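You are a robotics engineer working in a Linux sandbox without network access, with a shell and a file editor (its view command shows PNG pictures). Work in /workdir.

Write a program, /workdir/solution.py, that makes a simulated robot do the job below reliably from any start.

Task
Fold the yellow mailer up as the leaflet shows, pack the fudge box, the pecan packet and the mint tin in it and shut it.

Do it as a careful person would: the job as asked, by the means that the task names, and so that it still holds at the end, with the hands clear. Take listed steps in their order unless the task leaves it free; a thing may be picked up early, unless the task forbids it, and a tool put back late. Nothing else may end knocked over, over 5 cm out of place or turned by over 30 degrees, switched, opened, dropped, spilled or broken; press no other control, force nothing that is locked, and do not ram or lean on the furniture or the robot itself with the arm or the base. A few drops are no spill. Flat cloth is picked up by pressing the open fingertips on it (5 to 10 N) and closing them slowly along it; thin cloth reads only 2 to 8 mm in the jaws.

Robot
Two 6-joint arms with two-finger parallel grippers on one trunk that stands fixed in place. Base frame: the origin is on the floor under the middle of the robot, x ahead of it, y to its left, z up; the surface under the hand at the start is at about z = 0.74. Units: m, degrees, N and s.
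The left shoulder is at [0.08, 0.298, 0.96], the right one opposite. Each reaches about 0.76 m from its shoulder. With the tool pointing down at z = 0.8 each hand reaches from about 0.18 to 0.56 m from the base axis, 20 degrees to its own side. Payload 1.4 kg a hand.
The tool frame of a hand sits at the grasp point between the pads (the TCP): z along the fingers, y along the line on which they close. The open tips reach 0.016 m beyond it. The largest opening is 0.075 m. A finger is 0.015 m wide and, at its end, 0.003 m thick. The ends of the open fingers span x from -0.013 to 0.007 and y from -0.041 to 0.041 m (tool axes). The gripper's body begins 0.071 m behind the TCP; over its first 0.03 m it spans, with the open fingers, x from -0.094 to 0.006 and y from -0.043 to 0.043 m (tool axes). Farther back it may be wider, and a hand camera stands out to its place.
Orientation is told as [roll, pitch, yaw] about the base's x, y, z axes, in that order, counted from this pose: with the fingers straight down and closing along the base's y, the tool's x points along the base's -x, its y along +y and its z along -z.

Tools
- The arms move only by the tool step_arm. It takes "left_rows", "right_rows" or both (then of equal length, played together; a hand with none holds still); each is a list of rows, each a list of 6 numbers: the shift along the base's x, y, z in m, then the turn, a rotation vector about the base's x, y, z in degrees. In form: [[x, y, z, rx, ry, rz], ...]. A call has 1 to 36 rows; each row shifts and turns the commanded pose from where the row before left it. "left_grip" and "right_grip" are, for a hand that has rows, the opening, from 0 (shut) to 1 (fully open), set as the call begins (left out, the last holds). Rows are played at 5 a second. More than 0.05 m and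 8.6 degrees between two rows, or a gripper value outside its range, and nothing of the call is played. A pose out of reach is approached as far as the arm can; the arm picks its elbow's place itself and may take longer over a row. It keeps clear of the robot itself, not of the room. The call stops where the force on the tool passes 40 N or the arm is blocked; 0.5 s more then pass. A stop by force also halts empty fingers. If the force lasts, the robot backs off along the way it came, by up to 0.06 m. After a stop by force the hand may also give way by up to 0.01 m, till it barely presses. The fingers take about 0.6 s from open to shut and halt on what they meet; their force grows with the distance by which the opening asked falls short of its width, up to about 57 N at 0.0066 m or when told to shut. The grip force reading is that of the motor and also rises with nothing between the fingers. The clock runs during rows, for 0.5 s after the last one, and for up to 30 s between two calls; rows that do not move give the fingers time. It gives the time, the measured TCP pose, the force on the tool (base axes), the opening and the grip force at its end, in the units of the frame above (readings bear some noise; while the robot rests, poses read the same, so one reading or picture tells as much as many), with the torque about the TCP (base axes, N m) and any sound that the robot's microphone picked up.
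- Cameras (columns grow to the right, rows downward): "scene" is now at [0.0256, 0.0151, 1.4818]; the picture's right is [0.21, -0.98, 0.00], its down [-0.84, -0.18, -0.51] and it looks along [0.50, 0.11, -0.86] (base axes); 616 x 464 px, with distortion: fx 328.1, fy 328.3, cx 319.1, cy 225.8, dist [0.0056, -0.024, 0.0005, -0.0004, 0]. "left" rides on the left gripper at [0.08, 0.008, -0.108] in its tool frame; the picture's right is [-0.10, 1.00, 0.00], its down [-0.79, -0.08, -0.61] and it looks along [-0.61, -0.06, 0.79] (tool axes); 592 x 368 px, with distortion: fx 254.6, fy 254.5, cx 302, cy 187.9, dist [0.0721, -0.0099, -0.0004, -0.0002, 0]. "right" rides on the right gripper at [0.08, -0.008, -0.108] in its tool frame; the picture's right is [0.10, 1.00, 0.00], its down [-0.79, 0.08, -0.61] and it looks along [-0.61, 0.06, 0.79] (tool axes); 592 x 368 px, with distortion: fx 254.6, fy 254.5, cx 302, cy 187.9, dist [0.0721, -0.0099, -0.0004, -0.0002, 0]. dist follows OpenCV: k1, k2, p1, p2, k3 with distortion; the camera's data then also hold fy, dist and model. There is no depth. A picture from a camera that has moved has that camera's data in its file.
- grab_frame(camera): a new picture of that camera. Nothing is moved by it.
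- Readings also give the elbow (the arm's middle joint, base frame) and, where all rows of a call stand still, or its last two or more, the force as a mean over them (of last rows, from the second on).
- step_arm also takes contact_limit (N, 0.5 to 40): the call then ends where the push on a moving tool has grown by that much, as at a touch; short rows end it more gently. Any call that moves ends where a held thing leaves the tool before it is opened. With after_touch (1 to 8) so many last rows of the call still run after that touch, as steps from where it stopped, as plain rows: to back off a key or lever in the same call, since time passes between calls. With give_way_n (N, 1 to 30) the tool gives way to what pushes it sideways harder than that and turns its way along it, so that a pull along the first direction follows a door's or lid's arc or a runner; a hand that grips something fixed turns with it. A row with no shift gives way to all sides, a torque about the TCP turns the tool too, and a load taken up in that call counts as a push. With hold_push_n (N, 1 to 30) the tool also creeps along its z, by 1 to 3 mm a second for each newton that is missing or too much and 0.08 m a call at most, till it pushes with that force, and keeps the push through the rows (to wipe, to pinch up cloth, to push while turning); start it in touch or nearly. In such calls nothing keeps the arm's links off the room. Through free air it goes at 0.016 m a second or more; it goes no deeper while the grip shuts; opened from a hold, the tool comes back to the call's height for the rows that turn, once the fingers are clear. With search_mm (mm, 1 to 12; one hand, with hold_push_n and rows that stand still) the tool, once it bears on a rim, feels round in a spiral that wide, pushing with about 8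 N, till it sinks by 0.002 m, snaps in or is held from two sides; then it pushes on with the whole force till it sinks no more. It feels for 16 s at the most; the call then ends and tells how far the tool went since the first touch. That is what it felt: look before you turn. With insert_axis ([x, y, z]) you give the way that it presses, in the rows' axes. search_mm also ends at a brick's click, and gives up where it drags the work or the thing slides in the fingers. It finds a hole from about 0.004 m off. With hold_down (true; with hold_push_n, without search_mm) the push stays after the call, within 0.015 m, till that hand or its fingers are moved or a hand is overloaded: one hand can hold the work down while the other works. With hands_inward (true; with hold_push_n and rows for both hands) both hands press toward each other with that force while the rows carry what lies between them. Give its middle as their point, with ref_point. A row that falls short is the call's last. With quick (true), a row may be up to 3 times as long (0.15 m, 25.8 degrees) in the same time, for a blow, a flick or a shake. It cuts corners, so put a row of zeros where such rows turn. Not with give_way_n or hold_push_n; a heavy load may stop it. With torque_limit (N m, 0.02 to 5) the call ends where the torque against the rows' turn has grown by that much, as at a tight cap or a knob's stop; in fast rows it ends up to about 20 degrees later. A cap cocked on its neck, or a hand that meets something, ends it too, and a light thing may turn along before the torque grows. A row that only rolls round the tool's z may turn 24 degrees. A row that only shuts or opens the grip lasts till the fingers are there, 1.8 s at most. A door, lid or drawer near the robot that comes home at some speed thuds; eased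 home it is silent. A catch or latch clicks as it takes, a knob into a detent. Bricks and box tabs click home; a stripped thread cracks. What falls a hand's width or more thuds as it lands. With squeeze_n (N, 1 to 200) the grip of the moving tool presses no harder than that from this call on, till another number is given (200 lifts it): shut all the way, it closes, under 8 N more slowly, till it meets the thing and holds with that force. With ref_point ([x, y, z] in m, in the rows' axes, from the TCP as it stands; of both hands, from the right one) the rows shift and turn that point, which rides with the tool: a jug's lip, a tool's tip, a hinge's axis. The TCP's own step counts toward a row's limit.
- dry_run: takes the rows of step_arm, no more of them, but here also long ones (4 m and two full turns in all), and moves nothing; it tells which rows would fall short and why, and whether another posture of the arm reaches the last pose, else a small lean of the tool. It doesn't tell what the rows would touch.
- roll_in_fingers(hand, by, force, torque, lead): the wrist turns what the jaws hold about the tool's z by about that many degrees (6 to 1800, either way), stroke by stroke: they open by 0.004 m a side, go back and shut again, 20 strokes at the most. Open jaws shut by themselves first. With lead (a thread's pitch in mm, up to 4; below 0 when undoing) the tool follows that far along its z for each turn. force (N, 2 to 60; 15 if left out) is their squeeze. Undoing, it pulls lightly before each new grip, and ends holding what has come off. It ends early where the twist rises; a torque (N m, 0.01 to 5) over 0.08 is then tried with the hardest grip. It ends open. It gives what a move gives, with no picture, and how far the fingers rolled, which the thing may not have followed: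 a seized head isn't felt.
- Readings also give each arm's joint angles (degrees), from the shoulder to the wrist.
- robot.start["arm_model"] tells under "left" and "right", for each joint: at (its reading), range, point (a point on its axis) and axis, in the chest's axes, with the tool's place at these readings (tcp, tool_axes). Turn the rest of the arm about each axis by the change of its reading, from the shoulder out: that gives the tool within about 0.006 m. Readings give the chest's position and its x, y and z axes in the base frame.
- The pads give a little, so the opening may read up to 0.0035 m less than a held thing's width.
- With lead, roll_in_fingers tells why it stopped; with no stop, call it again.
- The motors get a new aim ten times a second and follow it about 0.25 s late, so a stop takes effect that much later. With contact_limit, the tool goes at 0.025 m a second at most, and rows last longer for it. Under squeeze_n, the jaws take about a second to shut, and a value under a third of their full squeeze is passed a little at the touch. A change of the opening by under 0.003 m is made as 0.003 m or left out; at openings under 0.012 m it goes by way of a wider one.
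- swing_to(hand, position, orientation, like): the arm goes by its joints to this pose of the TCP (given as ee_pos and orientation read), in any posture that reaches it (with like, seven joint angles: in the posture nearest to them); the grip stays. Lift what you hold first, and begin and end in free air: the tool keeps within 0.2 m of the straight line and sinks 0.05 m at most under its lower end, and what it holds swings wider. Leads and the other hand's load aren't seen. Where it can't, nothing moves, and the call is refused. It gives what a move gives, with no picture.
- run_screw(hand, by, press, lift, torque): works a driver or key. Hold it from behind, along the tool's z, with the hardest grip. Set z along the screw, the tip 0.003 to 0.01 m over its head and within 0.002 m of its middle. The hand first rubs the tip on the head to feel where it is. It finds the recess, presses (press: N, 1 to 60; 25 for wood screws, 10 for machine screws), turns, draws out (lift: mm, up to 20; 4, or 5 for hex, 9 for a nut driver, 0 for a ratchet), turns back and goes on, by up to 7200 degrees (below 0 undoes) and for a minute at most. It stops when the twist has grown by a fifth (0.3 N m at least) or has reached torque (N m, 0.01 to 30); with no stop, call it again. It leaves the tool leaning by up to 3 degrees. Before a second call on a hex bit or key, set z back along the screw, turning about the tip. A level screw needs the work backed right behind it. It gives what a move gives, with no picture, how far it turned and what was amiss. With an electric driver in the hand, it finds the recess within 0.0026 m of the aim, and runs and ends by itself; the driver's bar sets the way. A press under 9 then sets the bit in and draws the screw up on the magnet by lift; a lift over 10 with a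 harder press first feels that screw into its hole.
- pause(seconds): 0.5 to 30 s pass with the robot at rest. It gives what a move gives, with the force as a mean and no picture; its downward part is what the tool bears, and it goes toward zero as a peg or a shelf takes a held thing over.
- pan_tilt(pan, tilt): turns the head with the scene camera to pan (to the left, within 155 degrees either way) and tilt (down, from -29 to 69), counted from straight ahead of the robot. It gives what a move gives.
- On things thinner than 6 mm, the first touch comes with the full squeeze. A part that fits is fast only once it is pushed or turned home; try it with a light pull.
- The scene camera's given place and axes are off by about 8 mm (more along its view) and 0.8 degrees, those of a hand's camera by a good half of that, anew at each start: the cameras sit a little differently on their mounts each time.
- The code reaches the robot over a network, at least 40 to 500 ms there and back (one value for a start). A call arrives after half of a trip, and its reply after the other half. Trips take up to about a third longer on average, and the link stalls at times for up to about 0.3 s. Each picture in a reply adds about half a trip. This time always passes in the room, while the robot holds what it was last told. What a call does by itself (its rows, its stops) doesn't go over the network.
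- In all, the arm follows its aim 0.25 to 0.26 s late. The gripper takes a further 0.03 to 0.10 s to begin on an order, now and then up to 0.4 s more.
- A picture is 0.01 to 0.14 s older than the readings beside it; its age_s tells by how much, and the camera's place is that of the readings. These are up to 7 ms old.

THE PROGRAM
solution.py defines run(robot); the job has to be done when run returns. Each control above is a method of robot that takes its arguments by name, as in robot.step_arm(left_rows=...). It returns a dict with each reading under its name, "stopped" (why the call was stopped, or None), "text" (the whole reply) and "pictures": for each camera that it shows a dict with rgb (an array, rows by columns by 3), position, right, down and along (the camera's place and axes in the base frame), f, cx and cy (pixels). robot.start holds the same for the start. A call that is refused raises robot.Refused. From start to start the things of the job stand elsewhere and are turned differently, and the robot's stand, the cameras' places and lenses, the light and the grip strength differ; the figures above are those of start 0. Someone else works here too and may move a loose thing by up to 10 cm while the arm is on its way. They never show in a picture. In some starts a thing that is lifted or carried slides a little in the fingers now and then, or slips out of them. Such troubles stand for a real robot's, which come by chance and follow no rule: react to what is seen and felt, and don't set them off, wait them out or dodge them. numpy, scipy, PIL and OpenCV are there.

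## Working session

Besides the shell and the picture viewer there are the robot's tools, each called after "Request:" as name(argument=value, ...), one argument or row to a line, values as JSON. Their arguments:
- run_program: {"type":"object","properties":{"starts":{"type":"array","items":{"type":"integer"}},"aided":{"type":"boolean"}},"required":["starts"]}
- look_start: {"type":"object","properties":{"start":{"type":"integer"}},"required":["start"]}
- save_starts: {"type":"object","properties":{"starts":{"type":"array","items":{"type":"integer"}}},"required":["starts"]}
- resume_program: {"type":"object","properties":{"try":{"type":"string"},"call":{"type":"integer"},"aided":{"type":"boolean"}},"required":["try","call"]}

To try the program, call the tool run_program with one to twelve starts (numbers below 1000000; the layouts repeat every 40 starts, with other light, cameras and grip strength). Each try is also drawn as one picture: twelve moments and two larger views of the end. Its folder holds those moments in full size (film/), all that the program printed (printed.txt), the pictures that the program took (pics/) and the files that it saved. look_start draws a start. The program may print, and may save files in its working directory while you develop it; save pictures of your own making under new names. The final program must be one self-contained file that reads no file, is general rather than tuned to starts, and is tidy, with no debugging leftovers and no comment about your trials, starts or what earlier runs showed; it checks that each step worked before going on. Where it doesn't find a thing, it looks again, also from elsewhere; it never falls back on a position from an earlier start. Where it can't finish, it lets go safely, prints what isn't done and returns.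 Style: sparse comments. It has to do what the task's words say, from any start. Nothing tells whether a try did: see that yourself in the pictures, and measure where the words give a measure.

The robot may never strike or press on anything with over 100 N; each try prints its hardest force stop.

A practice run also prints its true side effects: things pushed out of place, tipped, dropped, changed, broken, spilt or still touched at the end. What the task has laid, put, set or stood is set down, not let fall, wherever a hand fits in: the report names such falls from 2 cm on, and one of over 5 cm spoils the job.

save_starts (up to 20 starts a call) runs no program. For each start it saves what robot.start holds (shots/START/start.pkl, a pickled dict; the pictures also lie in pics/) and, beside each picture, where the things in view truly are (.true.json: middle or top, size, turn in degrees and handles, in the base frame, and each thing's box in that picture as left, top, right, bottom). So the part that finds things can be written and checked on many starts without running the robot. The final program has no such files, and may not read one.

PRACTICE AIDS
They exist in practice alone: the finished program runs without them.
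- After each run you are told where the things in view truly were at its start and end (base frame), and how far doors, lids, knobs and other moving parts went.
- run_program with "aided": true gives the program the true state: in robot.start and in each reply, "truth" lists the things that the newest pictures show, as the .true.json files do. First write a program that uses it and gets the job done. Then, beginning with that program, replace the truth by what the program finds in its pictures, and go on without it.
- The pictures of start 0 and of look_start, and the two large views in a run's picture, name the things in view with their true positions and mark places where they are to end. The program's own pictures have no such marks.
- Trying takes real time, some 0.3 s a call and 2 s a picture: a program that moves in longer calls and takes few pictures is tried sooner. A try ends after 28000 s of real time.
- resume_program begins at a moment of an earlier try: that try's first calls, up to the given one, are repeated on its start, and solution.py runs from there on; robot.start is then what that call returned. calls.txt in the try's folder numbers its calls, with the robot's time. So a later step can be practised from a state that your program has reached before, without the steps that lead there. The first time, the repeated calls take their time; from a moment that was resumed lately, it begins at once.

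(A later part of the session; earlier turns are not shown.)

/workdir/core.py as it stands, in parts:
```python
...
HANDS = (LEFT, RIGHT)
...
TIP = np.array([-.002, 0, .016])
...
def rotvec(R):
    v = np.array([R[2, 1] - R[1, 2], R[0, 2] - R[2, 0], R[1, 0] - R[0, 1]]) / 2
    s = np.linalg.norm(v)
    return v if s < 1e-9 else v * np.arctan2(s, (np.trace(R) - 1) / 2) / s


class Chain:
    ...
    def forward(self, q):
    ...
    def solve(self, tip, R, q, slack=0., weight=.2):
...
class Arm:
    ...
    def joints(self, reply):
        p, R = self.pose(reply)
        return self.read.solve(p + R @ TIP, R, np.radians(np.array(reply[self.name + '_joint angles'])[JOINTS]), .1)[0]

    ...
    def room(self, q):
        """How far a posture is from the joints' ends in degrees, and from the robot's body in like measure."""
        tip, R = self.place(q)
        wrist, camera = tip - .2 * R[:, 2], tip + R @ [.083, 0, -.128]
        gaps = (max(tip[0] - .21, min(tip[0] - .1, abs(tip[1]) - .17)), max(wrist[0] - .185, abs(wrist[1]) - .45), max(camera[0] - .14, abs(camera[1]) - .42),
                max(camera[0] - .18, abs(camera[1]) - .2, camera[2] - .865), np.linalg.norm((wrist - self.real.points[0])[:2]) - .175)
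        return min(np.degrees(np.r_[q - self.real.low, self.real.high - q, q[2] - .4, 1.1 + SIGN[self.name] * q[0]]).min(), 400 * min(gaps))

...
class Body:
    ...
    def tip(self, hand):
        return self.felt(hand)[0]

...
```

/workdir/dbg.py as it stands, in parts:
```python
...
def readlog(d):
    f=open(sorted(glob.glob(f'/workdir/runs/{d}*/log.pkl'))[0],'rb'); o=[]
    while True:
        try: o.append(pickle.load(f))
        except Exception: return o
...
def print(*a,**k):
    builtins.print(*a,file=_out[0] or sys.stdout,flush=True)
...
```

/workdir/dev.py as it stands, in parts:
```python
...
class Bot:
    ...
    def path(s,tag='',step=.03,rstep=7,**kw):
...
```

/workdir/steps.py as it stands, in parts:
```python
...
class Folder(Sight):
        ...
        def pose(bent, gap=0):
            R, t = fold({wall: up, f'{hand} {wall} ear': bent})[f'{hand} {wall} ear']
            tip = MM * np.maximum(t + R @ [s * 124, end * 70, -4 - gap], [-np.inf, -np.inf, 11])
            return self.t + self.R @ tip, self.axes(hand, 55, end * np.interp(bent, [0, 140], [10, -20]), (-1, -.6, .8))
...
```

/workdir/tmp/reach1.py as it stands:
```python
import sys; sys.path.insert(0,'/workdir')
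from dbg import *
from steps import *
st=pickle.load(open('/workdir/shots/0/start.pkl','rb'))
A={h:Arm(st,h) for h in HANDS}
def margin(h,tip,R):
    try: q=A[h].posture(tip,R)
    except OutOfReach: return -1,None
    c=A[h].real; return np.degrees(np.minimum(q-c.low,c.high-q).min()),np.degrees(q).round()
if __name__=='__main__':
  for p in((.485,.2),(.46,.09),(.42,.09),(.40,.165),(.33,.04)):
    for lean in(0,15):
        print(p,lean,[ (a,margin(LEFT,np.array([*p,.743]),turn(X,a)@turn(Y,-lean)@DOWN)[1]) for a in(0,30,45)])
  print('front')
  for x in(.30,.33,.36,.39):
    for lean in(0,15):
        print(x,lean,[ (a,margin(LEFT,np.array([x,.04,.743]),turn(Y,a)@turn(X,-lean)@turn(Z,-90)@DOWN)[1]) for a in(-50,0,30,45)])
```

```bash
cd /workdir && cat see.py
```

```text
from core import *
from scipy.ndimage import map_coordinates

TABLE = .74
MM = .001
HALF = 1.35
ITEMS = {'fudge box': (85, 48, 18), 'pecan packet': (75, 50, 17), 'mint tin': (70, 44, 17)}
REDNESS = {'fudge box': (-.04, .39), 'pecan packet': (.39, 2), 'mint tin': (-2, -.12)}
FINGER = (0, .01, .002), (.05, .052, .02), (.075, .105, .035), (.095, .105, .04)


def mirrored(half):
    return half + [(-x, y) for x, y in half[::-1]]


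def make_panels():
    """Each panel's parent, a point and the direction of its crease, and its outline, in mm on the flat blank."""
    panels = {
        'base': (None, (0, 0), X, mirrored([(93.4, -54), (93.4, 54)])),
        'front': ('base', (0, -54), -X, mirrored([(4, -108.6), (9, -112.5), (11, -119), (90, -119), (90, -54)])),
        'back': ('base', (0, 54), X, mirrored([(90, 54), (90, 119)])),
        'lid': ('back', (0, 119), X, mirrored([(82, 119), (82, 223.7)])),
        'flap': ('lid', (0, 223.7), X, mirrored([(77, 223.7), (77, 264), (74.6, 273), (68, 279.4), (59, 281.8)]))}
    ear = [(90, 57), (136, 57), (138.3, 60), (138.3, 104), (116, 117), (90, 117.5)]
    wing = [(82, 121), (95, 124), (110, 134), (125, 150), (137.7, 168), (137.7, 199), (82, 216.5)]
    for side, s in SIGN.items():
        for name, parent, outline in (
                ('front ear', 'front', [(x, -y) for x, y in ear]), ('back ear', 'back', ear), ('wing', 'lid', wing),
                ('wall', 'base', [(93.4, -55.4), (158.3, -55.4), (158.3, 55.4), (93.4, 55.4)]),
                ('rim', side + ' wall', [(158.3, -50.8), (165.1, -50.8), (165.1, 50.8), (158.3, 50.8)]),
                ('liner', side + ' rim', [(165.1, -50.8), (228, -49.5), (228, 49.5), (165.1, 50.8)])):
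            panels[f'{side} {name}'] = parent, (s * outline[0][0], 0), -s * Y, [(s * x, y) for x, y in outline]
    for name, (parent, point, axis, outline) in panels.items():
        order = 1 if cv2.contourArea(np.float32(outline), True) > 0 else -1
        panels[name] = parent, np.r_[point, 0.], axis, np.c_[outline[::order], np.zeros(len(outline))]
    return panels


PANELS = make_panels()


def fold(angles):
    """Each panel's axes and origin in the mailer's frame."""
    frames = {'base': (np.eye(3), HALF * Z)}
    for name, (parent, point, axis, _) in PANELS.items():
        if parent:
            (R, t), bend = frames[parent], turn(axis, angles.get(name, 0))
            frames[name] = R @ bend, t + R @ (point - bend @ point)
    return frames


def border(outline, step=4):
    """Points along an outline, with its directions and the outward ones."""
    marks = []
    for a, b in zip(outline, np.roll(outline, -1, 0)):
        n = max(1, int(np.linalg.norm(b - a) / step))
        marks += [(a + (b - a) * (k + .5) / n, unit(b - a), np.cross(unit(b - a), Z)) for k in range(n)]
    return np.swapaxes(marks, 0, 1)


BORDERS = {name: border(panel[3]) for name, panel in PANELS.items()}


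def least_squares(residuals, x, rounds=3):
    for _ in range(rounds):
        r = residuals(x)
        J = np.array([residuals(x + 1e-5 * e) - r for e in np.eye(len(x))]).T / 1e-5
        w = (1 + r ** 2 / 4) ** -.5
        x = x - np.linalg.lstsq(J * w[:, None], r * w, rcond=None)[0]
    return x


class View:
    """A picture with its camera."""

    def __init__(self, picture):
        self.rgb = picture['rgb']
        self.p = np.array(picture['position'], float)
        self.R = Rotation.from_matrix(np.array([picture[k] for k in ('right', 'down', 'along')]).T).as_matrix()
        self.told = self.p, self.R
        self.K = np.array([[picture['f'], 0, picture['cx']], [0, picture.get('fy', picture['f']), picture['cy']], [0, 0, 1.]])
        self.dist = np.array(picture.get('dist', [0] * 5), float)
        r, g, b = np.moveaxis(self.rgb.astype(np.float32), 2, 0)
        self.yellow = np.minimum(r, 1.4 * g) - b
        self.share = self.yellow / (np.maximum(r, g) + 12)
        self.hidden = np.zeros(r.shape, np.uint8)

    def project(self, points):
        c = (points - self.p) @ self.R
        x, y = np.moveaxis(c[..., :2] / np.maximum(c[..., 2:], .001), -1, 0)
        k1, k2, p1, p2, k3 = self.dist
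        r = np.minimum(x * x + y * y, 3)
        gain = 1 + r * (k1 + r * (k2 + r * k3))
        bent = np.stack([x * gain + 2 * p1 * x * y + p2 * (r + 2 * x * x), y * gain + 2 * p2 * x * y + p1 * (r + 2 * y * y)], -1)
        return np.clip(bent * np.diag(self.K)[:2] + self.K[:2, 2], -3000, 3000)

    def on_plane(self, pixels, z):
        flat = cv2.undistortPoints(np.array(pixels, float).reshape(-1, 1, 2), self.K, self.dist).reshape(-1, 2)
        rays = np.c_[flat, np.ones(len(flat))] @ self.R.T
        return self.p + rays * (z - self.p[2]) / rays[:, 2:]

    def sample(self, image, pixels, outside=0):
        return map_coordinates(image, [pixels[..., 1], pixels[..., 0]], order=1, cval=outside, output=np.float32)

    def evidence(self):
        return np.float32(np.where(self.share > .42, 1, np.where(self.rgb.max(2) > 30, -1, 0)) * (self.hidden == 0))

    def clear(self, pixels):
        return self.sample(self.hidden, pixels, 1) == 0

    def grid(self, middle, reach, cell, z):
        """The points of a level grid about the middle, and their pixels; reach and cell are in mm."""
        x, y = np.meshgrid(*[m + MM * cell * np.arange(-(r // cell), r // cell + 1) for m, r in zip(middle, reach * np.ones(2))])
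        points = np.stack([x, y, np.full(x.shape, z)], -1)
        return points, self.project(points)

    def hide_limb(self, a, b, radius):
        for point in np.linspace(a, b, 12):
            cv2.circle(self.hidden, np.int32(self.project(point)), int(radius * self.K[0, 0] / max((point - self.p) @ self.R[:, 2], .1)), 1, -1)

    def hide_hand(self, tip, R, width, margin=8):
        mask = np.zeros_like(self.hidden)
        parts = [[(x, y, -up) for up in (.078, .11) for x in (-.105, .006) for y in (-.055, .055)]]
        for s in (-1, 1):
            parts.append([point for up, back, thick in FINGER for point in ((.005, s * width / 2, -up), (.005, s * (width / 2 + thick), -up), (-back, s * width / 2, -up))])
        for part in parts:
            cv2.fillConvexPoly(mask, cv2.convexHull(np.int32(self.project(tip + np.array(part) @ R.T))), 1)
        self.hidden |= cv2.dilate(mask, np.ones((2 * margin + 1,) * 2))

    def apex(self, near):
        """Where a fingertip ends in front of the card, close to that pixel."""
        u, v = np.meshgrid(near[0] + np.arange(-30, 30, .25), near[1] + np.arange(-26, 26, .25))
        yellow = self.sample(self.yellow, np.stack([u, v], -1))
        card = self.sample(self.share, np.stack([u, v], -1)) > .45
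        if card.mean() < .5:
            return None
        level = cv2.blur(yellow * card, (41, 41)) / (cv2.blur(np.float32(card), (41, 41)) + 1e-6)
        labels = cv2.connectedComponents(np.uint8(yellow <= np.maximum(.55 * level, 15)))[1]
        finger = labels == np.bincount(labels[-1][labels[-1] > 0], minlength=2)[1:].argmax() + 1
        if not finger.any():
            return None
        top = v[finger].min()
        end, stem = finger & (v < top + 1.5), finger & (abs(v - top - 6) < .5)
        if top < v.min() + 2 or not stem.any() or np.ptp(u[stem]) > 14 or abs(u[stem].mean() - u[end].mean()) > 4:
            return None
        return np.array([u[end].mean(), top])


def flat_shape(yaw, cell=4, size=300):
    image = np.zeros((2 * size // cell + 1,) * 2, np.float32)
    for panel in PANELS.values():
        cv2.fillPoly(image, [np.int32((panel[3] @ turn(Z, yaw).T + size)[:, :2] / cell * 16)], 1, shift=4)
    return image


def find_blank(view, middle, reach, yaws, cell=4):
    """The place and turn at which the flat blank covers the yellow best, and the share of it that is seen yellow."""
    points, pixels = view.grid(middle, reach + 300, cell, TABLE + .0027)
    evidence = np.float32(np.where(view.sample(view.share, pixels) > .42, 1, -.4) * view.clear(pixels))
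    best = -np.inf,
    for yaw in yaws:
        shape = flat_shape(yaw, cell)
        _, score, _, (i, j) = cv2.minMaxLoc(cv2.matchTemplate(evidence, shape, cv2.TM_CCORR))
        best = max(best, (score / shape.sum(), *points[j + 300 // cell, i + 300 // cell, :2], yaw))
    return np.array([best[1], best[2], TABLE]), best[3], best[0]


def flat_outline():
    shape, marks = flat_shape(0, 1), np.concatenate(list(BORDERS.values()), 1)
    outside = [shape[tuple(np.int32(np.round(marks[0] + d * marks[2] + 300))[:, 1::-1].T)] == 0 for d in (2, 4, 6)]
    return marks[:, np.all(outside, 0)]


OUTLINE = flat_outline()


def outward(view, points, along, out):
    """The pixels of points on an edge, the outward directions there, and the pixels per mm."""
    pixels = view.project(points)
    step = view.project(points + MM * along) - pixels
    scale = np.linalg.norm(step, axis=1, keepdims=True) + 1e-9
    across = step[:, ::-1] * [1, -1] / scale
    return pixels, across * np.sign(((view.project(points + MM * out) - pixels) * across).sum(1, keepdims=True)), scale


def match_edge(view, pixels, across, reach):
    """For pixels of the card's outline: the nearby edge of the yellow, and which were found."""
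    steps = np.arange(-reach - 3, reach + 3.1, .5)
    line = pixels[:, None] + across[:, None] * steps[:, None]
    yellow, share = view.sample(view.yellow, line), view.sample(view.share, line)
    rows = np.arange(len(pixels))[:, None]
    window = (yellow[:, 4:-8] - yellow[:, 8:-4]).argmax(1)[:, None] + np.arange(1, 12)
    slope = yellow[rows, window]
    offset = steps[window[:, 0]] + .5 * np.clip((slope - slope[:, -1:]) / (slope[:, :1] - slope[:, -1:] + .001), 0, 1).sum(1) - .25
    found = (share[rows, window][:, 0] > .45) & (share[rows, window][:, -1] < .3) & view.clear(line[rows, window]).all(1) & view.clear(pixels)
    return pixels + across * offset[:, None], found


def place_camera(view, t, R, spread=(.02, .05)):
    """Moves the camera to where it sees the flat blank as pictured; tells how much of the outline fits."""
    points, along, out = OUTLINE @ R.T
    points = t + MM * (points + 2 * HALF * Z)
    p, axes, x = view.p, view.R, np.zeros(6)

    def residuals(x):
        view.p, view.R = p + spread[0] * x[:3], rotation(spread[1] * x[3:]) @ axes
        return np.r_[((view.project(points) - edge) * across * np.sqrt(np.minimum(scale, 1))).sum(1)[found] / max(.5, reach / 4), x]
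    for reach in (20, 20, 12, 8, 4, 3):
        pixels, across, scale = outward(view, points, along, out)
        edge, found = match_edge(view, pixels, across, reach)
        x = least_squares(residuals, x)
        misfit = residuals(x)[:-6]
    return int((abs(misfit) < 2.5).sum())


class Shape:
    """The partly folded mailer as a camera sees it."""

    def __init__(self, view, t, yaw, angles):
        self.view, self.t, self.yaw, self.angles = view, t, yaw, angles
        self.faces, R = {}, turn(Z, yaw)
        for name, (axes, origin) in fold(angles).items():
            axes, origin = R @ axes, t + MM * R @ origin
            self.faces[name] = axes, origin + MM * HALF * axes[:, 2] * np.sign((view.p - origin) @ axes[:, 2])

    def changed(self, shift=0, yaw=0, angles={}):
        return Shape(self.view, self.t + shift, self.yaw + yaw, {**self.angles, **angles})

    def mask(self):
        mask = np.zeros_like(self.view.hidden)
        for name, (axes, origin) in self.faces.items():
            cv2.fillPoly(mask, [np.int32(16 * self.view.project(origin + MM * PANELS[name][3] @ axes.T))], 1, shift=4)
        return mask

    def marks(self):
        return np.concatenate([BORDERS[name] @ axes.T * [[[MM]], [[1]], [[1]]] + np.outer(X, origin)[:, None] for name, (axes, origin) in self.faces.items()], 1)

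    def score(self, evidence):
        return float(evidence[self.mask() > 0].sum())

    def slid(self, evidence, reach):
        """The best score within so many pixels, and the shape that is moved there."""
        mask = self.mask()
        left, top, width, height = cv2.boundingRect(mask)
        area = np.pad(evidence, reach)[top:top + height + 2 * reach, left:left + width + 2 * reach]
        _, score, _, place = cv2.minMaxLoc(cv2.matchTemplate(area, np.float32(mask[top:top + height, left:left + width]), cv2.TM_CCORR))
        middle = self.view.project(self.t + .02 * Z)
        return score, self.changed(np.diff(self.view.on_plane([middle, middle + place - reach], TABLE + .02), axis=0)[0])

    def fitted(self, expected, doubts):
        """The shape whose outline lies on the edges of the yellow, with its angles near those expected."""
        names, shape = list(doubts), self
        spread = np.array([doubts[name] for name in names], float)
        x = np.r_[0, 0, 0, [(self.angles[name] - expected[name]) / doubts[name] for name in names]]

        def build(x):
            return self.changed(np.r_[.02 * x[:2], 0], 5 * x[2], dict(zip(names, [expected[name] for name in names] + spread * x[3:])))

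        def residuals(x):
            return np.r_[((self.view.project(build(x).marks()[0][used]) - edge[used]) * across[used]).sum(1) / max(.7, reach / 3), x]
        for reach in (5, 3, 2):
            mask, (pixels, across, _) = shape.mask(), outward(self.view, *shape.marks())
            edge, used = match_edge(self.view, pixels, across, reach)
            for step in (-2.5, 2, 4):
                used &= (self.view.sample(mask, pixels + step * across) > .5) == (step < 0)
            x = least_squares(residuals, x, 2)
            shape = build(x)
        return shape


def find_mailer(view, t, yaw, expected, doubts):
    """The shape near the expected one that explains the yellow best, and the share of the yellow that it explains."""
    evidence, start = view.evidence(), Shape(view, t, yaw, expected)
    near = cv2.dilate(start.mask(), np.ones((101, 101)))
    total, best = (evidence[near > 0] > 0).sum() + 1, (-np.inf, start)
    loose = [name for name in doubts if doubts[name] > 5]

    def bend(shape):
        for name in loose:
            tries = [shape.changed(angles={name: a}) for a in np.arange(-2.5, 2.6, .25) * doubts[name] + expected[name] if -6 < a < 115]
            shape = max(tries, key=lambda s: s.score(evidence) - 12 * ((s.angles[name] - expected[name]) / doubts[name]) ** 2)
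        return shape
    for yaws, reach in (([0], 4), (range(-12, 13, 4), 25), (range(-60, 61, 6), 60)):
        backs = expected['back'] + doubts['back'] * np.arange(-1.5, 1.6, .75) if 'back' in loose else [expected['back']]
        shape = max((start.changed(0, a, {'back': back}).slid(evidence, reach) for a in yaws for back in backs), key=lambda found: found[0])[1]
        shape = bend(bend(shape).slid(evidence, 5)[1]).fitted(expected, doubts)
        best = max(best, (shape.score(evidence) / total, shape), key=lambda found: found[0])
        if best[0] > .9:
            break
    return best[1], best[0]


def find_leaflet(view):
    """The two ends of the foot of the white board that stands behind the work, or None."""
    points, pixels = view.grid((.72, 0), (260, 620), 4, TABLE)
    white = np.log(view.sample(view.rgb.min(2), pixels) + 12)
    u, v = np.meshgrid(*[np.arange(-240, 241, 4)] * 2)
    best = 0, None
    for yaw in range(-24, 25, 2):
        depth, along = u * cos(yaw) + v * sin(yaw), v * cos(yaw) - u * sin(yaw)
        steps = [(abs(along - middle) < 45) * np.sign(depth) * (abs(depth) < 18) for middle in (-135, -45, 45, 135)]
        steps += [(abs(depth - 30) < 20) * np.sign(190 - end * along) * (abs(end * along - 190) < 30) * 1 for end in (-1, 1)]
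        steps = np.array([cv2.filter2D(white, -1, np.float32(step / (step > 0).sum())) for step in steps])
        score = (steps[:4].min(0) + steps.mean(0)) * (abs(points[..., 1]) < .42)
        if score.max() > best[0]:
            best = score.max(), points[np.unravel_index(score.argmax(), score.shape)] + np.outer([-.19, .19], turn(Z, yaw)[:, 1])
    return best


def find_item(view, name, middle, reach, yaws, cell, floor=TABLE):
    """The score, place and turn of the best white label in a rim of that item's colour."""
    length, width, height = ITEMS[name]
    points, pixels = view.grid(middle, np.add(reach, 48), cell, floor + MM * height)
    image = np.stack([view.sample(view.rgb[..., k], pixels) for k in (0, 1)], -1) + 5
    pale = np.log(image.min(2) + 7)
    u, v = np.meshgrid(*[cell * np.arange(-(48 // cell), 48 // cell + 1)] * 2)
    best, inner = (-np.inf,), (slice(48 // cell, -(48 // cell)),) * 2
    for yaw in yaws:
        a, b = u * cos(yaw) + v * sin(yaw), v * cos(yaw) - u * sin(yaw)
        sides = []
        for out, along in ((a - .435 * length, b / width), (-a - .435 * length, b / width), (b - .39 * width, a / length), (-b - .39 * width, a / length)):
            kernel = -out * np.exp(-out ** 2 / 14) * (abs(along) < .36)
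            sides.append(cv2.filter2D(pale, -1, kernel / np.where(kernel > 0, kernel[kernel > 0].sum(), -kernel[kernel < 0].sum()))[inner])
        rim = cv2.filter2D(image, -1, np.float32(abs(np.maximum(abs(a) - .435 * length, abs(b) - .39 * width) - 4) < 4))[inner]
        redness = np.log(rim[..., 0] / rim[..., 1])
        score = (np.mean(sides, 0) + np.min(sides, 0)) * (redness > REDNESS[name][0]) * (redness < REDNESS[name][1])
        k = np.unravel_index(score.argmax(), score.shape)
        best = max(best, (score[k], points[inner][k] - MM * height * Z, yaw), key=lambda found: found[0])
    return best
```

```bash
cd /workdir && cat fake.py last.sh lidlog.sh tmp/shut_wrap.py; ls tmp runs | head -150 | tr '\n' ' '; W=220 ./last.sh 104_start22 | tail -30
```

```text
import pickle,numpy as np,json,glob
from dev import *
class Fake:
    fake=True
    class Refused(Exception): pass
    def __init__(s,start=0):
        s.n=start; s.start=pickle.load(open(f'/workdir/shots/{start}/start.pkl','rb')); s.last=dict(s.start)
        s.K={h:Kin(s.start,h) for h in H}; s.q={h:s.K[h].q0.copy() for h in H}
        s.c={h:list(s.K[h].fk(s.q[h])) for h in H}; s.t=0; s.T={}; import core; s.C={h:core.Chain(s.start,h) for h in H}
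        for f in glob.glob(f'/workdir/shots/{start}/pics/*.true.json'):
            for t in json.load(open(f))['things']: s.T[t['name']]=t
    def rep(s):
        r=dict(s.last); r['stopped']=None; r['text']='click'; r['time']=s.t
        for h in H:
            p,R=s.K[h].fk(s.q[h]); r[h+'_ee_pos']=list(p); r[h+'_orientation']=list(R2ori(R))
            a=np.zeros(7); a[J]=np.degrees(s.q[h]); r[h+'_joint angles']=list(a)
        s.last=r; return r
    def step_arm(s,**k):
        for h in H:
            if h+'_grip' in k:
                assert 0<=k[h+'_grip']<=1
                s.last[h+'_grip_width']=max(.005,.075*k[h+'_grip']); s.last[h+'_gripper_force']=5
            for row in k.get(h+'_rows',[]):
                s.c[h]=[s.c[h][0]+row[:3],Rot.from_rotvec(row[3:],degrees=True).as_matrix()@s.c[h][1]]
                s.q[h]=s.C[h].solve(s.c[h][0]+s.c[h][1]@TIP,s.c[h][1],s.q[h])[0]
        s.t+=.5+.2*max(len(k.get(h+'_rows',[])) for h in H)
        return s.rep()
    def grab_frame(s,camera): return dict(pictures={camera:s.start['pictures'][camera]},text='')
    def swing_to(s,**k): s.t+=.9; return s.rep()
    def pause(s,seconds): s.t+=seconds; return s.rep()
    def pan_tilt(s,**k): return s.rep()
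def blind(start,quiet=True):
    """The whole job with perfect, made-up perception: finds reach and code errors."""
    import job,pack,sight,dbg,io,contextlib,os
    from core import np,turn,Z
    f=Fake(start); os.chdir('/workdir/tmp')
    class B(dbg.Dbg,job.Job):
        def survey(s):
            s.away(); m=f.T['yellow mailer']; s.t,s.R=np.array([*m['centre'][:2],.74]),turn(Z,m['yaw'])
            x=FOOT[start]; s.foot=np.array([[x,-.1,.74],[x,.28,.74]]); s.leaflet=x-.02; s.edge=x-.46
            s.items={n:(np.array([*f.T[n]['centre'][:2],.74]),f.T[n]['yaw']) for n in pack.ITEMS if n in f.T}
        def locate(s): return 0
        def glance(s): return sight.Shape.__new__(type('S',(sight.Shape,),dict(t=s.t,yaw=s.yaw())))
        def look(s,c): return None
        def spot(s,*n): pass
        def check_load(s,*a): pass
        def see_lid(s):
            tip,R=s.vantage('right',s.point('right',40,-20,70),s.vector('right',*sight.slope(70,0)),s.vector('right',1,0,0),.14); c=s.point('right',135,-130,170); s.play({'right':s.glide('right',c,R)}); s.move('right',(tip,),(c,)); s.lids=getattr(s,'lids',0)+1; s.angles['lid'],s.angles['flap']=[(70,20),(40,52),(68,100),(90,90)][s.lids-1]; return s.angles['lid'],s.angles['flap']
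        def say(s,*a): pass
        def packed(s,n,f): return n in s.__dict__.setdefault('laid',set()) or s.laid.add(n)
        def rake(s,n):
            super().rake(n); m,y=s.items[n]; w=(np.array([.42,np.sign(m[1])*.3,.74])-m); s.items[n]=m+w*min(1,.09/np.linalg.norm(w)),y; s.digest.append('rake '+n)
        def park(s,n): super().park(n); s.digest.append(f'park {n[:4]} {s.items[n][0][:2].round(2)}')
        def lead(s,w): super().lead(w); s.digest.append('lead')
    pack.find_item=lambda v,n,m,r,yaws,*a:(2,m,np.mean(yaws))
    b=B(f); b.dinit(); o=io.StringIO()
    with contextlib.redirect_stdout(o): b.guarded(b.work)
    if not quiet: print('\n'.join(l for l in o.getvalue().split('\n') if 'click' not in l))
    print(start,f'{f.t:.0f}s',b.n,'; '.join(x[:130] for x in b.digest if 'END' not in x))
FOOT=dict(enumerate([.72,.72,.7,.75,.69,.72,.73,.78,.7,.72,.74,.62,.76,.76,.7,.74,.72,.68,.68,.68,.7,.76,.7,.75,.74,.81,.76,.72,.74,.68,.66,.7,.64,.66,.69,.79,.68,.72,.7,.62]))
if __name__=='__main__':
    import sys
    a=[int(x) for x in sys.argv[1:]] or range(40)
    for n in a: blind(n,len(a)>1)
#!/bin/bash
# last.sh [run-prefix] : the debug log, tidied
d=$(ls -d /workdir/runs/${1}* | tail -1)
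sed -e 's/M\[[^]]*\] //' $d/dbg.txt | cut -c1-${W:-230}
W=200 ./last.sh $1 | sed -E 's/ (F|B|lfe|rfe|lbe|rbe|lo|ro|lt|rt|li|ri|lw|rw)=[-0-9.]+//g; s/ w0.0\/[0-9]+ //g; s/ t0//; s/(follow .*\]) e\[[^]]*\]/\1/; s/  */ /g; s/([0-9]\.[0-9])[0-9]+/\1/g'
import sys; sys.path.insert(0,'/workdir')
from dbg import *
from job import *
class B(Dbg,Job):
    def go(self):
        self.shut()
def run(robot):
    b=B(robot); b.dinit([('093_start0',421),('093_start3',494),('093_start7',423)]); b.guarded(b.go)
runs: 003_start0 004_start0 005_start0 006_start0 007_start0 008_start0 009_start0 010_start0 011_start0 012_start0 013_start0 014_start0 015_start0 016_start0 017_start0 018_start0 019_start0 020_start0 021_start0 022_start0 022_start13 022_start23 022_start3 023_start0 024_start0 025_start0 026_start0 027_start0 028_start0 029_start0 030_start0 031_start0 032_start0 033_start0 034_start23 034_start3 035_start0 036_start0 037_start0 038_start0 039_start0 040_start0 041_start0 042_start0 043_start0 044_start0 045_start0 046_start0 047_start0 048_start0 049_start0 050_start0 051_start0 052_start0 053_start0 054_start0 055_start0 056_start0 057_start0 058_start0 059_start0 060_start0 061_start0 062_start0 063_start0 064_start0 065_start0 066_start0 067_start0 068_start0 069_start0 070_start0 071_start0 072_start0 073_start0 074_start0 075_start0 076_start0 077_start0 078_start0 079_start0 080_start0 081_start0 082_start0 083_start0 084_start0 085_start0 085_start4 086_start0 087_start0 087_start4 087_start7 088_start0 089_start0 090_start0 091_start0 092_start0 093_start0 093_start3 093_start4 093_start7 094_start0 095_start3 096_start0 097_start0 098_start0 099_start0 100_start0 101_start0 102_start0 103_start3 104_start10 104_start11 104_start17 104_start22 104_start25 104_start5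  tmp: a.png a.py a.txt an.py an2.py an3.py an4.py an5.py an6.py b.txt b1.txt b2.txt backdrop.pkl c.png c2.png cal.pkl cal0.py cal1.py cal2.pkl cal2.py cal3.pkl cal3.py cal4.py chk.py crops.py data.pkl data.py drift.py drift2.py fit0.py [73] see q0.98 err(0.1,0.1,0.0) moved 0/0  | y73 t0 
[73] 118s STEP clear_table
[74] see q0.98 err(0.1,0.1,0.0) moved 0/-0  | y73 t0 
[75] item mint tin 2.14 [ 0.273 -0.119] 152 err[-0.  1.] 0 tilt 0
[75] item pecan packet 2.49 [0.474 0.374] 0 err[-0. -3.] 1 tilt 0
[75] item fudge box 2.41 [0.348 0.491] 166 err[-1. -5.] 1 tilt 0
[79] item mint tin 2.01 [ 0.268 -0.124] 332 err[-5. -4.] 0 tilt 0
  <80> right hand out of reach, approached as far as the arm can: row 2 (row 2: the arm would meet the robot's body; short by 0.004 m and 0.0 degrees)
  <81> right hand out of reach, approached as far as the arm can: row 2 (row 2: the arm would meet the robot's body; short by 0.017 m and 0.0 degrees)
[81] 129s TROUBLE clear_table a move fell short park>pick>move>play>play
[86] see q0.98 err(0.0,0.0,0.0) moved 0/0  | y73 t0 
[86] 138s STEP clear_table
[87] see q0.98 err(0.1,-0.0,0.0) moved 0/-0  | y73 t0 
[88] item mint tin 2.04 [ 0.273 -0.119] 152 err[-0.  1.] 0 tilt 0
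[88] item pecan packet 2.49 [0.474 0.373] 0 err[-0. -4.] 1 tilt 0
[88] item fudge box 2.40 [0.348 0.491] 166 err[-1. -5.] 1 tilt 0
[92] item mint tin 1.88 [ 0.268 -0.124] 332 err[-5. -4.] 0 tilt 0
  <93> right hand out of reach, approached as far as the arm can: row 2 (row 2: the arm would meet the robot's body; short by 0.005 m and 0.0 degrees)
[93] 148s TROUBLE clear_table a move fell short park>pick>move>play
Traceback (most recent call last):
  File "/workdir/pack.py", line 63, in pick
    self.move(hand, (tip - .03 * R[:, 2], R), (tip,), step=.02, hold=1)
    ~~~~~~~~~^^^^^^^^^^^^^^^^^^^^^^^^^^^^^^^^^^^^^^^^^^^^^^^^^^^^^^^^^^
  File "/workdir/core.py", line 206, in move
    return self.play({hand: self.trace(hand, waypoints, step)}, hold, **{(f'{hand}_grip' if k == 'grip' else k): v for k, v in options.items()})
           ~~~~~~~~~^^^^^^^^^^^^^^^^^^^^^^^^^^^^^^^^^^^^^^^^^^^^^^^^^^^^^^^^^^^^^^^^^^^^^^^^^^^^^^^^^^^^^^^^^^^^^^^^^^^^^^^^^^^^^^^^^^^^^^^^^^^^
  File "/workdir/core.py", line 269, in play
    raise Trouble('a move fell short')
core.Trouble: a move fell short
[93] 148s END 03:48:18 03:50:47
```

```bash
cd /workdir && cat > tmp/gap.py <<'E'
import sys; sys.path.insert(0,'/workdir')
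from dbg import *
for run in sys.argv[1:]:
    L=readlog(run); rows=[]
    for e in L:
        if e['name']!='step_arm': continue
        d=e['d']
        for h in HANDS:
            a=d['arm'][h]; p,R=a.pose(d['reply']); c=a.command
            g=np.linalg.norm(c[0]-p)*1e3; r=np.degrees(np.linalg.norm(rotvec(c[1]@R.T)))
            st=d['reply'].get('stopped')
            if g>75 or r>14 or (st and 'block' in st): rows.append((e['n'],h[0],'mv' if h+'_rows' in e['args'] else '--',int(g),int(r),np.round(np.linalg.norm(a.force[:3])),(st or '')[:25]))
    print(run); 
    seen=set()
    for r in rows:
        k=(r[1],r[2],r[3]//6,r[6])
        if k not in seen: print('  ',*r); seen.add(k)
E
python3 tmp/gap.py 104_start10 104_start17 104_start25 103_start3 102_start0 104_start11
```

```text
104_start10
   85 r mv 84 14 11.0 
   89 r mv 81 13 11.0 
   305 l mv 79 15 21.0 
   311 l mv 89 16 25.0 
   344 r mv 90 17 21.0 
   434 r mv 233 0 0.0 stopped in row 1 (right h
   506 l mv 91 13 12.0 
   507 l mv 119 18 15.0 
   508 l -- 119 19 15.0 
   517 l mv 131 21 15.0 stopped in row 4 (left ha
   517 r -- 2 0 0.0 stopped in row 4 (left ha
104_start17
   304 l mv 78 15 21.0 
   314 l mv 77 13 16.0 
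   337 r mv 84 16 21.0 
   343 r mv 91 16 25.0 
   359 r mv 79 14 16.0 
   462 l mv 87 11 12.0 
   463 l mv 115 17 15.0 
   464 l -- 115 17 15.0 
   473 l mv 126 21 15.0 stopped in row 4 (left ha
   473 r -- 2 0 0.0 stopped in row 4 (left ha
104_start25
   96 r mv 80 13 11.0 
   97 r mv 73 14 11.0 
   103 l -- 0 0 0.0 stopped in row 13 (right 
   103 r mv 96 16 11.0 stopped in row 13 (right 
   117 r mv 90 15 11.0 
   121 l -- 4 0 0.0 stopped in row 14 (right 
   121 r mv 104 18 11.0 stopped in row 14 (right 
103_start3
   498 l mv 90 12 12.0 
   499 l mv 119 18 15.0 
   500 l -- 118 18 15.0 
   549 l -- 124 19 15.0 stopped in row 5 (right h
   559 r mv 96 17 12.0 
102_start0
   425 l mv 92 12 12.0 
   426 l mv 121 18 15.0 
   427 l -- 121 18 15.0 
   477 r mv 105 2 0.0 
104_start11
   103 r mv 51 35 0.0 
   104 r mv 59 34 0.0 
```

```bash
cd /workdir && W=200 ./last.sh 104_start11 | grep -v '^  File\|^    ' | tail -42; W=200 ./last.sh 104_start25 | grep -v '^  File\|^    ' | tail -48
```

```text
[36] 68s SURVEY gauge [12.4  -0.77  0.  ] [0.39] foot [ 0.64 -0.16  0.68  0.21]
[36] 68s STEP clear_table
[37] see q0.98 err(-0.1,-0.0,0.0) moved 0/0  | y-30 t0 
[38] item pecan packet 2.20 [0.239 0.189] 98 err[1. 1.] 1 tilt 0
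[38] item mint tin 1.29 [ 0.214 -0.489] 86 err[ 5. -1.] -16 tilt 0
[38] item fudge box 2.41 [0.263 0.008] 70 err[1. 1.] 1 tilt 0
[42] item fudge box 2.53 [0.259 0.009] 70 err[-3.  2.] 1 tilt 0
[44] grip l[-229 168 4] e[1 -2 3] F[0 1 3] w47.8/14  | y-30 t0 
[47] set l[-347 525 4] e[4 3 2] F[-1 0 8] w47.8/13  | y-30 t0 
[54] item pecan packet 2.39 [0.234 0.19 ] 98 err[-4.  2.] 1 tilt 0
[56] grip l[-342 315 4] e[3 -2 2] F[0 -1 1] w49.1/14  | y-30 t0 
[59] set l[-458 555 9] e[5 2 -5] F[0 0 10] w49.1/13  | y-30 t0 
[62] 115s STEP raise_wall front
[62] 115s lead [0.   4.21] [  0.42   0.06 145.  ] right left back ear 0 1
[65] see q0.98 err(-0.2,0.3,0.0) moved 0/0  | y-30 t0 
[70] caught r[-115 78 4] e[5 4 -3] F[-2 -1 15] w52.4/9  | y-30 t0 
[71] rolled r[-106 78 21] e[5 4 0] F[-1 0 12] w44.8/10  | y-31 t0 lbe=45 
[74] caught r[-116 78 4] e[6 4 -3] F[-1 -1 16] w46.7/6  | y-31 t0 lbe=6 
[75] rolled r[-106 78 21] e[7 4 -2] F[-2 -1 12] w44.6/11  | y-32 t0 lbe=52 
[78] spanned r[-131 82 97] e[-3 -5 -1] F[0 0 0] w64.5/0  | y-32 t0 lbe=21 
[79] see q0.98 err(-0.5,0.6,0.5) moved 3/-2  | y-32 t0 lbe=21 
[81] see q0.57 err(-116.2,52.5,-49.7) moved 127/-50  | y-32 t0 lbe=21 
[81] 151s TROUBLE raise_wall the mailer does not look as it should lead>take>near>approach>glance
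[86] see q0.98 err(-0.2,0.3,0.4) moved 0/-0  | y-32 t0 lbe=21 
[86] 159s STEP raise_wall front
[86] 159s lead [ 0.   -3.71] [  0.42   0.06 145.  ] right left back ear 0 1
[88] see q0.60 err(-118.7,54.2,-50.4) moved 130/-51  | y-32 t0 lbe=21 
[88] 164s TROUBLE raise_wall the mailer does not look as it should lead>take>near>approach>glance
[93] see q0.98 err(-0.1,0.2,0.4) moved 0/0  | y-32 t0 lbe=21 
[93] 172s STEP raise_wall front
[93] 172s lead [ 0.   -3.72] [  0.42   0.06 145.  ] right left back ear 0 1
[95] see q0.61 err(-117.1,53.2,-50.0) moved 128/-50  | y-32 t0 lbe=21 
[97] see q0.98 err(-0.2,0.3,0.4) moved 0/-0  | y-32 t0 lbe=21 
[100] low r[-133 79 15] e[2 5 0] F[-2 -1 2] w44.6/0  | y-32 t0 lbe=21 
[101] scooped r[-109 84 15] e[2 0 0] F[0 2 0] w44.6/0  | y-32 t0 lbe=21 
[102] pinched r[-102 82 27] e[-4 2 -2] F[1 0 0] w2.2/51  | y-31 t0 lbe=53 
  <103> right hand out of reach, approached as far as the arm can: row 27 (row 27: the arm would meet the robot's body; short by 0.004 m and 2.0 degrees)
  <104> right hand out of reach, approached as far as the arm can: row 2 (row 2: the arm would meet the robot's body; short by 0.011 m and 5.0 degrees)
[104] 200s TROUBLE raise_wall a move fell short lead>carry>move>play>play
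Traceback (most recent call last):
core.Trouble: a move fell short
[104] 200s END 03:48:46 03:52:01
[59] raked l[-256 118 12] e[-1 -7 -7] F[0 2 0] w0.0/42  | y-116 t0 
[62] item pecan packet 1.72 [0.618 0.172] 88 err[-3.  1.] 1 tilt 0
[65] raked l[-266 5 9] e[0 -7 -4] F[1 3 0] w0.0/42  | y-107 t0 
[68] item pecan packet 1.83 [0.536 0.224] 88 err[-3. -1.] 2 tilt 0
[72] item pecan packet 2.56 [0.535 0.23 ] 268 err[-4.  5.] 2 tilt 0
[74] grip l[-275 -42 4] e[0 1 2] F[1 0 2] w49.1/14  | y-107 t0 
[77] set l[-378 -178 4] e[1 2 0] F[-1 0 3] w49.1/13  | y-107 t0 
[80] 155s STEP raise_wall front
[80] 155s lead [22.    0.04] [   0.36    0.05 -127.37] left left front ear 0 -1
[83] see q0.98 err(0.2,1.0,0.4) moved 19/9  | y-107 t0 
[85] see q0.98 err(0.2,0.6,0.6) moved 19/10  | y-107 t0 
[85] 164s TROUBLE raise_wall the mailer has moved lead>take>span>near>approach
[87] see q0.98 err(0.1,0.6,0.6) moved 0/0  | y-107 t0 
[87] 165s STEP raise_wall front
[87] 165s lead [22.    1.18] [   0.36    0.05 -129.53] left left front ear 0 -1
[90] see q0.95 err(-1.9,1.1,0.7) moved 2/0  | y-107 t0 
[95] caught r[-111 -86 9] e[1 4 -8] F[-2 0 13] w53.0/9  | y-107 t0 
[96] rolled r[-97 -85 18] e[-5 3 3] F[-3 1 7] w36.7/0  | y-107 t0 lfe=8 
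[102] caught r[-114 -84 9] e[4 2 -9] F[-1 0 13] w49.5/9  | y-107 t0 lfe=8 
  <103> stops so far: 1 stopped in row 13 (right hand): the arm was blocked (hand on something outside); the commanded pose is now the measured one
[103] 198s TROUBLE raise_wall stopped in row 13 (right hand): the arm was blocked (hand on something outside); the commanded pose is now the measured one lead>take>span>move>play
  <104> stops so far: 1
  <105> stops so far: 1
  <106> stops so far: 1
  <107> stops so far: 1
[108] see q0.98 err(-0.6,0.6,0.7) moved 2/0  | y-107 t0 
[108] 206s STEP raise_wall front
[108] 206s lead [22.    1.36] [   0.36    0.05 -129.46] left left front ear 0 -1
  <109> stops so far: 1
  <110> stops so far: 1
[111] see q0.96 err(-2.7,1.1,0.9) moved 2/0  | y-107 t0 lfe=25 
  <112> stops so far: 1
  <113> stops so far: 1
  <114> stops so far: 1
  <115> stops so far: 1
  <116> stops so far: 1
[116] caught r[-110 -85 9] e[0 3 -8] F[0 0 10] w48.8/6  | y-107 t0 lfe=25 
  <117> stops so far: 1
[117] rolled r[-100 -84 21] e[0 2 -1] F[0 0 10] w38.6/6  | y-107 t0 lfe=74 
  <118> stops so far: 1
  <119> stops so far: 1
  <120> stops so far: 1
[120] caught r[-107 -86 8] e[-3 4 -8] F[1 -2 13] w35.5/3  | y-107 t0 lfe=41 
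  <121> stops so far: 2 stopped in row 14 (right hand): the arm was blocked (hand on something outside); the commanded pose is now the measured one
[121] 235s TROUBLE raise_wall stopped in row 14 (right hand): the arm was blocked (hand on something outside); the commanded pose is now the measured one lead>take>span>move>play
Traceback (most recent call last):
core.Trouble: stopped in row 14 (right hand): the arm was blocked (hand on something outside); the commanded pose is now the measured one
[121] 235s END 03:48:46 03:52:27
```

```bash
cd /workdir && cat > tmp/gap.py <<'E'
import sys; sys.path.insert(0,'/workdir')
from dbg import *
for run in sys.argv[1:]:
    L=readlog(run); rows=[]
    for e in L:
        if e['name']!='step_arm': continue
        d=e['d']
        for h in HANDS:
            if h+'_rows' not in e['args']: continue
            a=d['arm'][h]; p,R=a.pose(d['reply']); c=a.command
            q=a.joints(d['reply']); qc=a.read.solve(c[0]+c[1]@TIP,c[1],q)[0]
            g=np.linalg.norm(c[0]-p)*1e3; r=np.degrees(np.linalg.norm(rotvec(c[1]@R.T)))
            st=d['reply'].get('stopped'); dq=np.degrees(qc-q)
            if (g>75 or abs(dq).max()>9) and not (st and 'block' not in st) or (st and 'block' in st): rows.append((e['n'],h[0],int(g),int(r),np.round(dq).astype(int),np.round(np.linalg.norm(a.force[:3])),len(e['args'][h+'_rows']),(st or '')[:18]))
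    print(run); 
    for r in rows: print('  ',*r)
E
python3 tmp/gap.py 104_start10 104_start17 104_start25 103_start3; grep -l blocked runs/*/dbg.txt
```

```text
104_start10
   85 r 84 14 [-1  3  3  8  3 -2] 11.0 13 
   89 r 81 13 [-1  3  3  8  3 -1] 11.0 13 
   156 r 57 10 [ 0  3  3  2  9 -1] 11.0 3 
   305 l 79 15 [ 0  4  3  7 -5  0] 21.0 9 
   311 l 89 16 [ 0  5  4  7 -5  0] 25.0 11 
   321 l 78 13 [ 0  6  4  4 -2  1] 16.0 6 
   344 r 90 17 [ 0  5  3  9 -4  0] 21.0 9 
   354 r 85 15 [ 0  6  4  5 -2  0] 16.0 6 
   506 l 91 13 [0 6 2 5 4 0] 12.0 15 
   507 l 119 18 [0 7 3 8 4 0] 15.0 3 
   517 l 131 21 [ 1  7  4 11  4  0] 15.0 4 stopped in row 4 (
104_start17
   304 l 78 15 [ 0  4  3  8 -4 -1] 21.0 9 
   314 l 77 13 [ 0  6  4  5 -2  1] 16.0 6 
   337 r 84 16 [ 0  5  3  7 -5  0] 21.0 9 
   343 r 91 16 [ 0  6  4  7 -4  0] 25.0 11 
   349 r 91 16 [ 0  6  4  7 -4  0] 25.0 11 
   359 r 79 14 [ 0  6  4  4 -2  0] 16.0 6 
   462 l 87 11 [ 0  6  2  3  4 -1] 12.0 15 
   463 l 115 17 [0 8 3 6 4 0] 15.0 3 
   473 l 126 21 [ 1  7  4 10  4  0] 15.0 4 stopped in row 4 (
104_start25
   96 r 80 13 [-1  4  3  7  1 -1] 11.0 13 
   97 r 73 14 [ 0  3  1 10  3 -2] 11.0 3 
   103 r 96 16 [ 0  4  3 10  2 -2] 11.0 13 stopped in row 13 
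   117 r 90 15 [ 0  4  3  9  1 -1] 11.0 13 
   118 r 74 14 [ 0  3  1  9  4 -1] 11.0 3 
   121 r 104 18 [ 0  5  2 11  3 -2] 11.0 14 stopped in row 14 
103_start3
   498 l 90 12 [0 6 2 4 4 0] 12.0 15 
   499 l 119 18 [0 7 4 7 4 0] 15.0 3 
   550 l 118 18 [1 7 3 7 6 0] 15.0 3 
   559 r 96 17 [ 0  5  2 10  4 -1] 12.0 15 
   569 l 119 18 [1 7 4 7 6 0] 15.0 3 
runs/087_start7/dbg.txt
runs/104_start10/dbg.txt
runs/104_start17/dbg.txt
runs/104_start25/dbg.txt
```

```bash
cd /workdir && cat > tmp/hit.py <<'E'
import sys; sys.path.insert(0,'/workdir')
from dbg import *
for f in sorted(glob.glob('/workdir/runs/*/dbg.txt')):
    ns=[int(m) for m in re.findall(r"<(\d+)>[^\n]*robot's body",open(f).read())]
    if not ns: continue
    try: L=readlog(f.split('/')[3])
    except Exception as e: continue
    for e in L:
        if e['name']=='step_arm' and e['n'] in ns:
            d=e['d']; h=re.search(r'(left|right) hand out',d['reply']['text'])[1]; a=d['arm'][h]; q=a.joints(d['reply']); tip,R=a.read.forward(q)[:2]
            print(f.split('/')[3],e['n'],h[0],'tip',tip.round(3),'back',(tip+R@[-.094,0,-.09]).round(3),'wrist',(tip-.2*R[:,2]).round(3),'cam',(tip+R@[.083,0,-.128]).round(3),'elb',np.round(d['reply'][h+'_elbow'],2),np.degrees(q).round(),'room',round(a.room(q)))
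E
python3 tmp/hit.py; ls tmp | tr '\n' ' '
```

```text
090_start0 405 r tip [ 0.325 -0.027  0.805] back [ 0.354 -0.036  0.932] wrist [ 0.223 -0.087  0.966] cam [ 0.193 -0.081  0.861] elb [ 0.12 -0.24  1.22] [ 48.  14. 135.  -4. 100.  28.] room 5
091_start0 50 l tip [0.242 0.269 0.74 ] back [0.339 0.27  0.826] wrist [0.248 0.27  0.939] cam [0.163 0.27  0.87 ] elb [0.16 0.29 1.21] [  7.  19. 144.  19.  89.   7.] room 6
094_start0 472 r tip [ 0.319 -0.025  0.814] back [ 0.352 -0.087  0.923] wrist [ 0.214 -0.11   0.961] cam [ 0.181 -0.058  0.87 ] elb [ 0.11 -0.25  1.22] [ 43.  10. 145. -18.  93.  50.] room 4
095_start3 517 r tip [0.332 0.018 0.809] back [ 0.359 -0.053  0.915] wrist [ 0.219 -0.081  0.941] cam [ 0.191 -0.022  0.853] elb [ 0.13 -0.23  1.21] [ 47.  18. 142. -29.  94.  52.] room 7
104_start11 103 r tip [ 0.237 -0.013  0.77 ] back [0.211 0.078 0.859] wrist [ 0.228 -0.014  0.97 ] cam [ 0.251 -0.094  0.898] elb [ 0.13 -0.15  1.18] [ 64.  33. 109.  37.  92. -40.] room 15
104_start11 104 r tip [ 0.237 -0.013  0.77 ] back [0.21  0.078 0.859] wrist [ 0.228 -0.014  0.97 ] cam [ 0.252 -0.094  0.898] elb [ 0.13 -0.15  1.18] [ 64.  33. 109.  37.  92. -40.] room 15
104_start22 43 r tip [ 0.272 -0.122  0.792] back [ 0.189 -0.077  0.882] wrist [ 0.275 -0.116  0.992] cam [ 0.348 -0.155  0.92 ] elb [ 0.11 -0.24  1.22] [  49.   14.  132.   36.   90. -105.] room 13
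104_start22 55 r tip [ 0.27  -0.124  0.794] back [ 0.187 -0.079  0.883] wrist [ 0.272 -0.116  0.994] cam [ 0.346 -0.155  0.922] elb [ 0.11 -0.24  1.22] [  49.   13.  132.   37.   91. -105.] room 13
104_start22 67 r tip [ 0.269 -0.123  0.793] back [ 0.186 -0.079  0.883] wrist [ 0.273 -0.116  0.993] cam [ 0.346 -0.155  0.921] elb [ 0.11 -0.24  1.22] [  49.   13.  132.   37.   91. -105.] room 13
104_start22 68 r tip [ 0.271 -0.12   0.793] back [ 0.188 -0.077  0.883] wrist [ 0.273 -0.115  0.993] cam [ 0.347 -0.153  0.921] elb [ 0.11 -0.24  1.22] [  49.   13.  132.   36.   90. -105.] room 13
104_start22 80 r tip [ 0.27  -0.124  0.794] back [ 0.187 -0.079  0.883] wrist [ 0.272 -0.116  0.994] cam [ 0.346 -0.155  0.923] elb [ 0.11 -0.24  1.22] [  49.   13.  132.   37.   91. -105.] room 13
104_start22 81 r tip [ 0.272 -0.122  0.794] back [ 0.188 -0.078  0.883] wrist [ 0.273 -0.115  0.994] cam [ 0.347 -0.154  0.923] elb [ 0.11 -0.24  1.22] [  49.   13.  132.   36.   91. -105.] room 13
104_start22 93 r tip [ 0.267 -0.125  0.794] back [ 0.184 -0.081  0.884] wrist [ 0.271 -0.118  0.994] cam [ 0.345 -0.156  0.922] elb [ 0.11 -0.24  1.22] [  49.   13.  132.   37.   91. -105.] room 13
a.png a.py a.txt an.py an2.py an3.py an4.py an5.py an6.py b.txt b1.txt b2.txt backdrop.pkl c.png c2.png cal.pkl cal0.py cal1.py cal2.pkl cal2.py cal3.pkl cal3.py cal4.py chk.py crops.py data.pkl data.py drift.py drift2.py fit0.py fr.pkl fs.py g.py gap.py guard.py guard2.py h1.py h2.py hand.py hit.py inbox.py inhand.py it.py items.py l.py lab.py lay.py leaf.png lid2.py lid3.py lidreach.py lidreach2.py log.pkl m.png m0.png m1.png m2.png plansim.py r.py raw.py reach1.py rect.py s1.py scan1.py scan2.py scan3.py scan4.py shut_wrap.py spans.py t_items.py t_loc.py t_tint.py tab.py tab2.py top.py v1.py v2.py 
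```

```bash
cd /workdir && cat tmp/guard.py tmp/guard2.py; ls runs/*/ | grep -i -E 'guard|dry' | head; grep -l 'dry' runs/*/calls.txt | head
```

```text
import sys; sys.path.insert(0,'/workdir'); sys.path.insert(0,'/workdir/tmp')
from reach1 import *
D=pickle.load(open('/workdir/runs/041_start0/guard.pkl','rb')); rows=[]
import collections; C=collections.Counter()
for tip,R,Q,r in D:
    m=re.search(r'\(row (\d+): ([^;]*);',r['text'])
    C[m.group(2) if m else None]+=1
    if m and 'body' in m.group(2) and int(m.group(1))>1:
        k=int(m.group(1))-1; q=Q[k]; t=tip-.01*k*X; w=t-.2*R[:,2]
        cam=t+R@[.083,0,-.128]; rows.append((*w,*t,*cam,*np.degrees(q)))
print(C)
rows=np.array(rows); rows=rows[np.argsort(rows[:,1])]
for r in rows[::3]: print((r[:3]*1e3).round().astype(int),(r[3:6]*1e3).round().astype(int),(r[6:9]*1e3).round().astype(int),r[9:].round().astype(int))
import sys; sys.path.insert(0,'/workdir'); sys.path.insert(0,'/workdir/tmp')
from reach1 import *
D=pickle.load(open('/workdir/runs/041_start0/guard.pkl','rb')); rows=[]
for tip,R,Q,r in D:
    m=re.search(r'\(row (\d+): ([^;]*);',r['text'])
    if m and int(m.group(1))>1:
        q=Q[int(m.group(1))-1]; t,R=A[LEFT].place(q); rows.append((A[LEFT].room(q),*((t-.2*R[:,2])*1e3),*(t*1e3),*np.degrees(q)))
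rows=np.array(sorted(rows)[::-1]); print(rows[:12].round().astype(int)); print(np.percentile(rows[:,0],[10,50,90]))
guard.pkl
runs/041_start0/calls.txt
runs/066_start0/calls.txt
runs/071_start0/calls.txt
runs/074_start0/calls.txt
runs/075_start0/calls.txt
runs/076_start0/calls.txt
runs/077_start0/calls.txt
runs/078_start0/calls.txt
runs/079_start0/calls.txt
runs/080_start0/calls.txt
```

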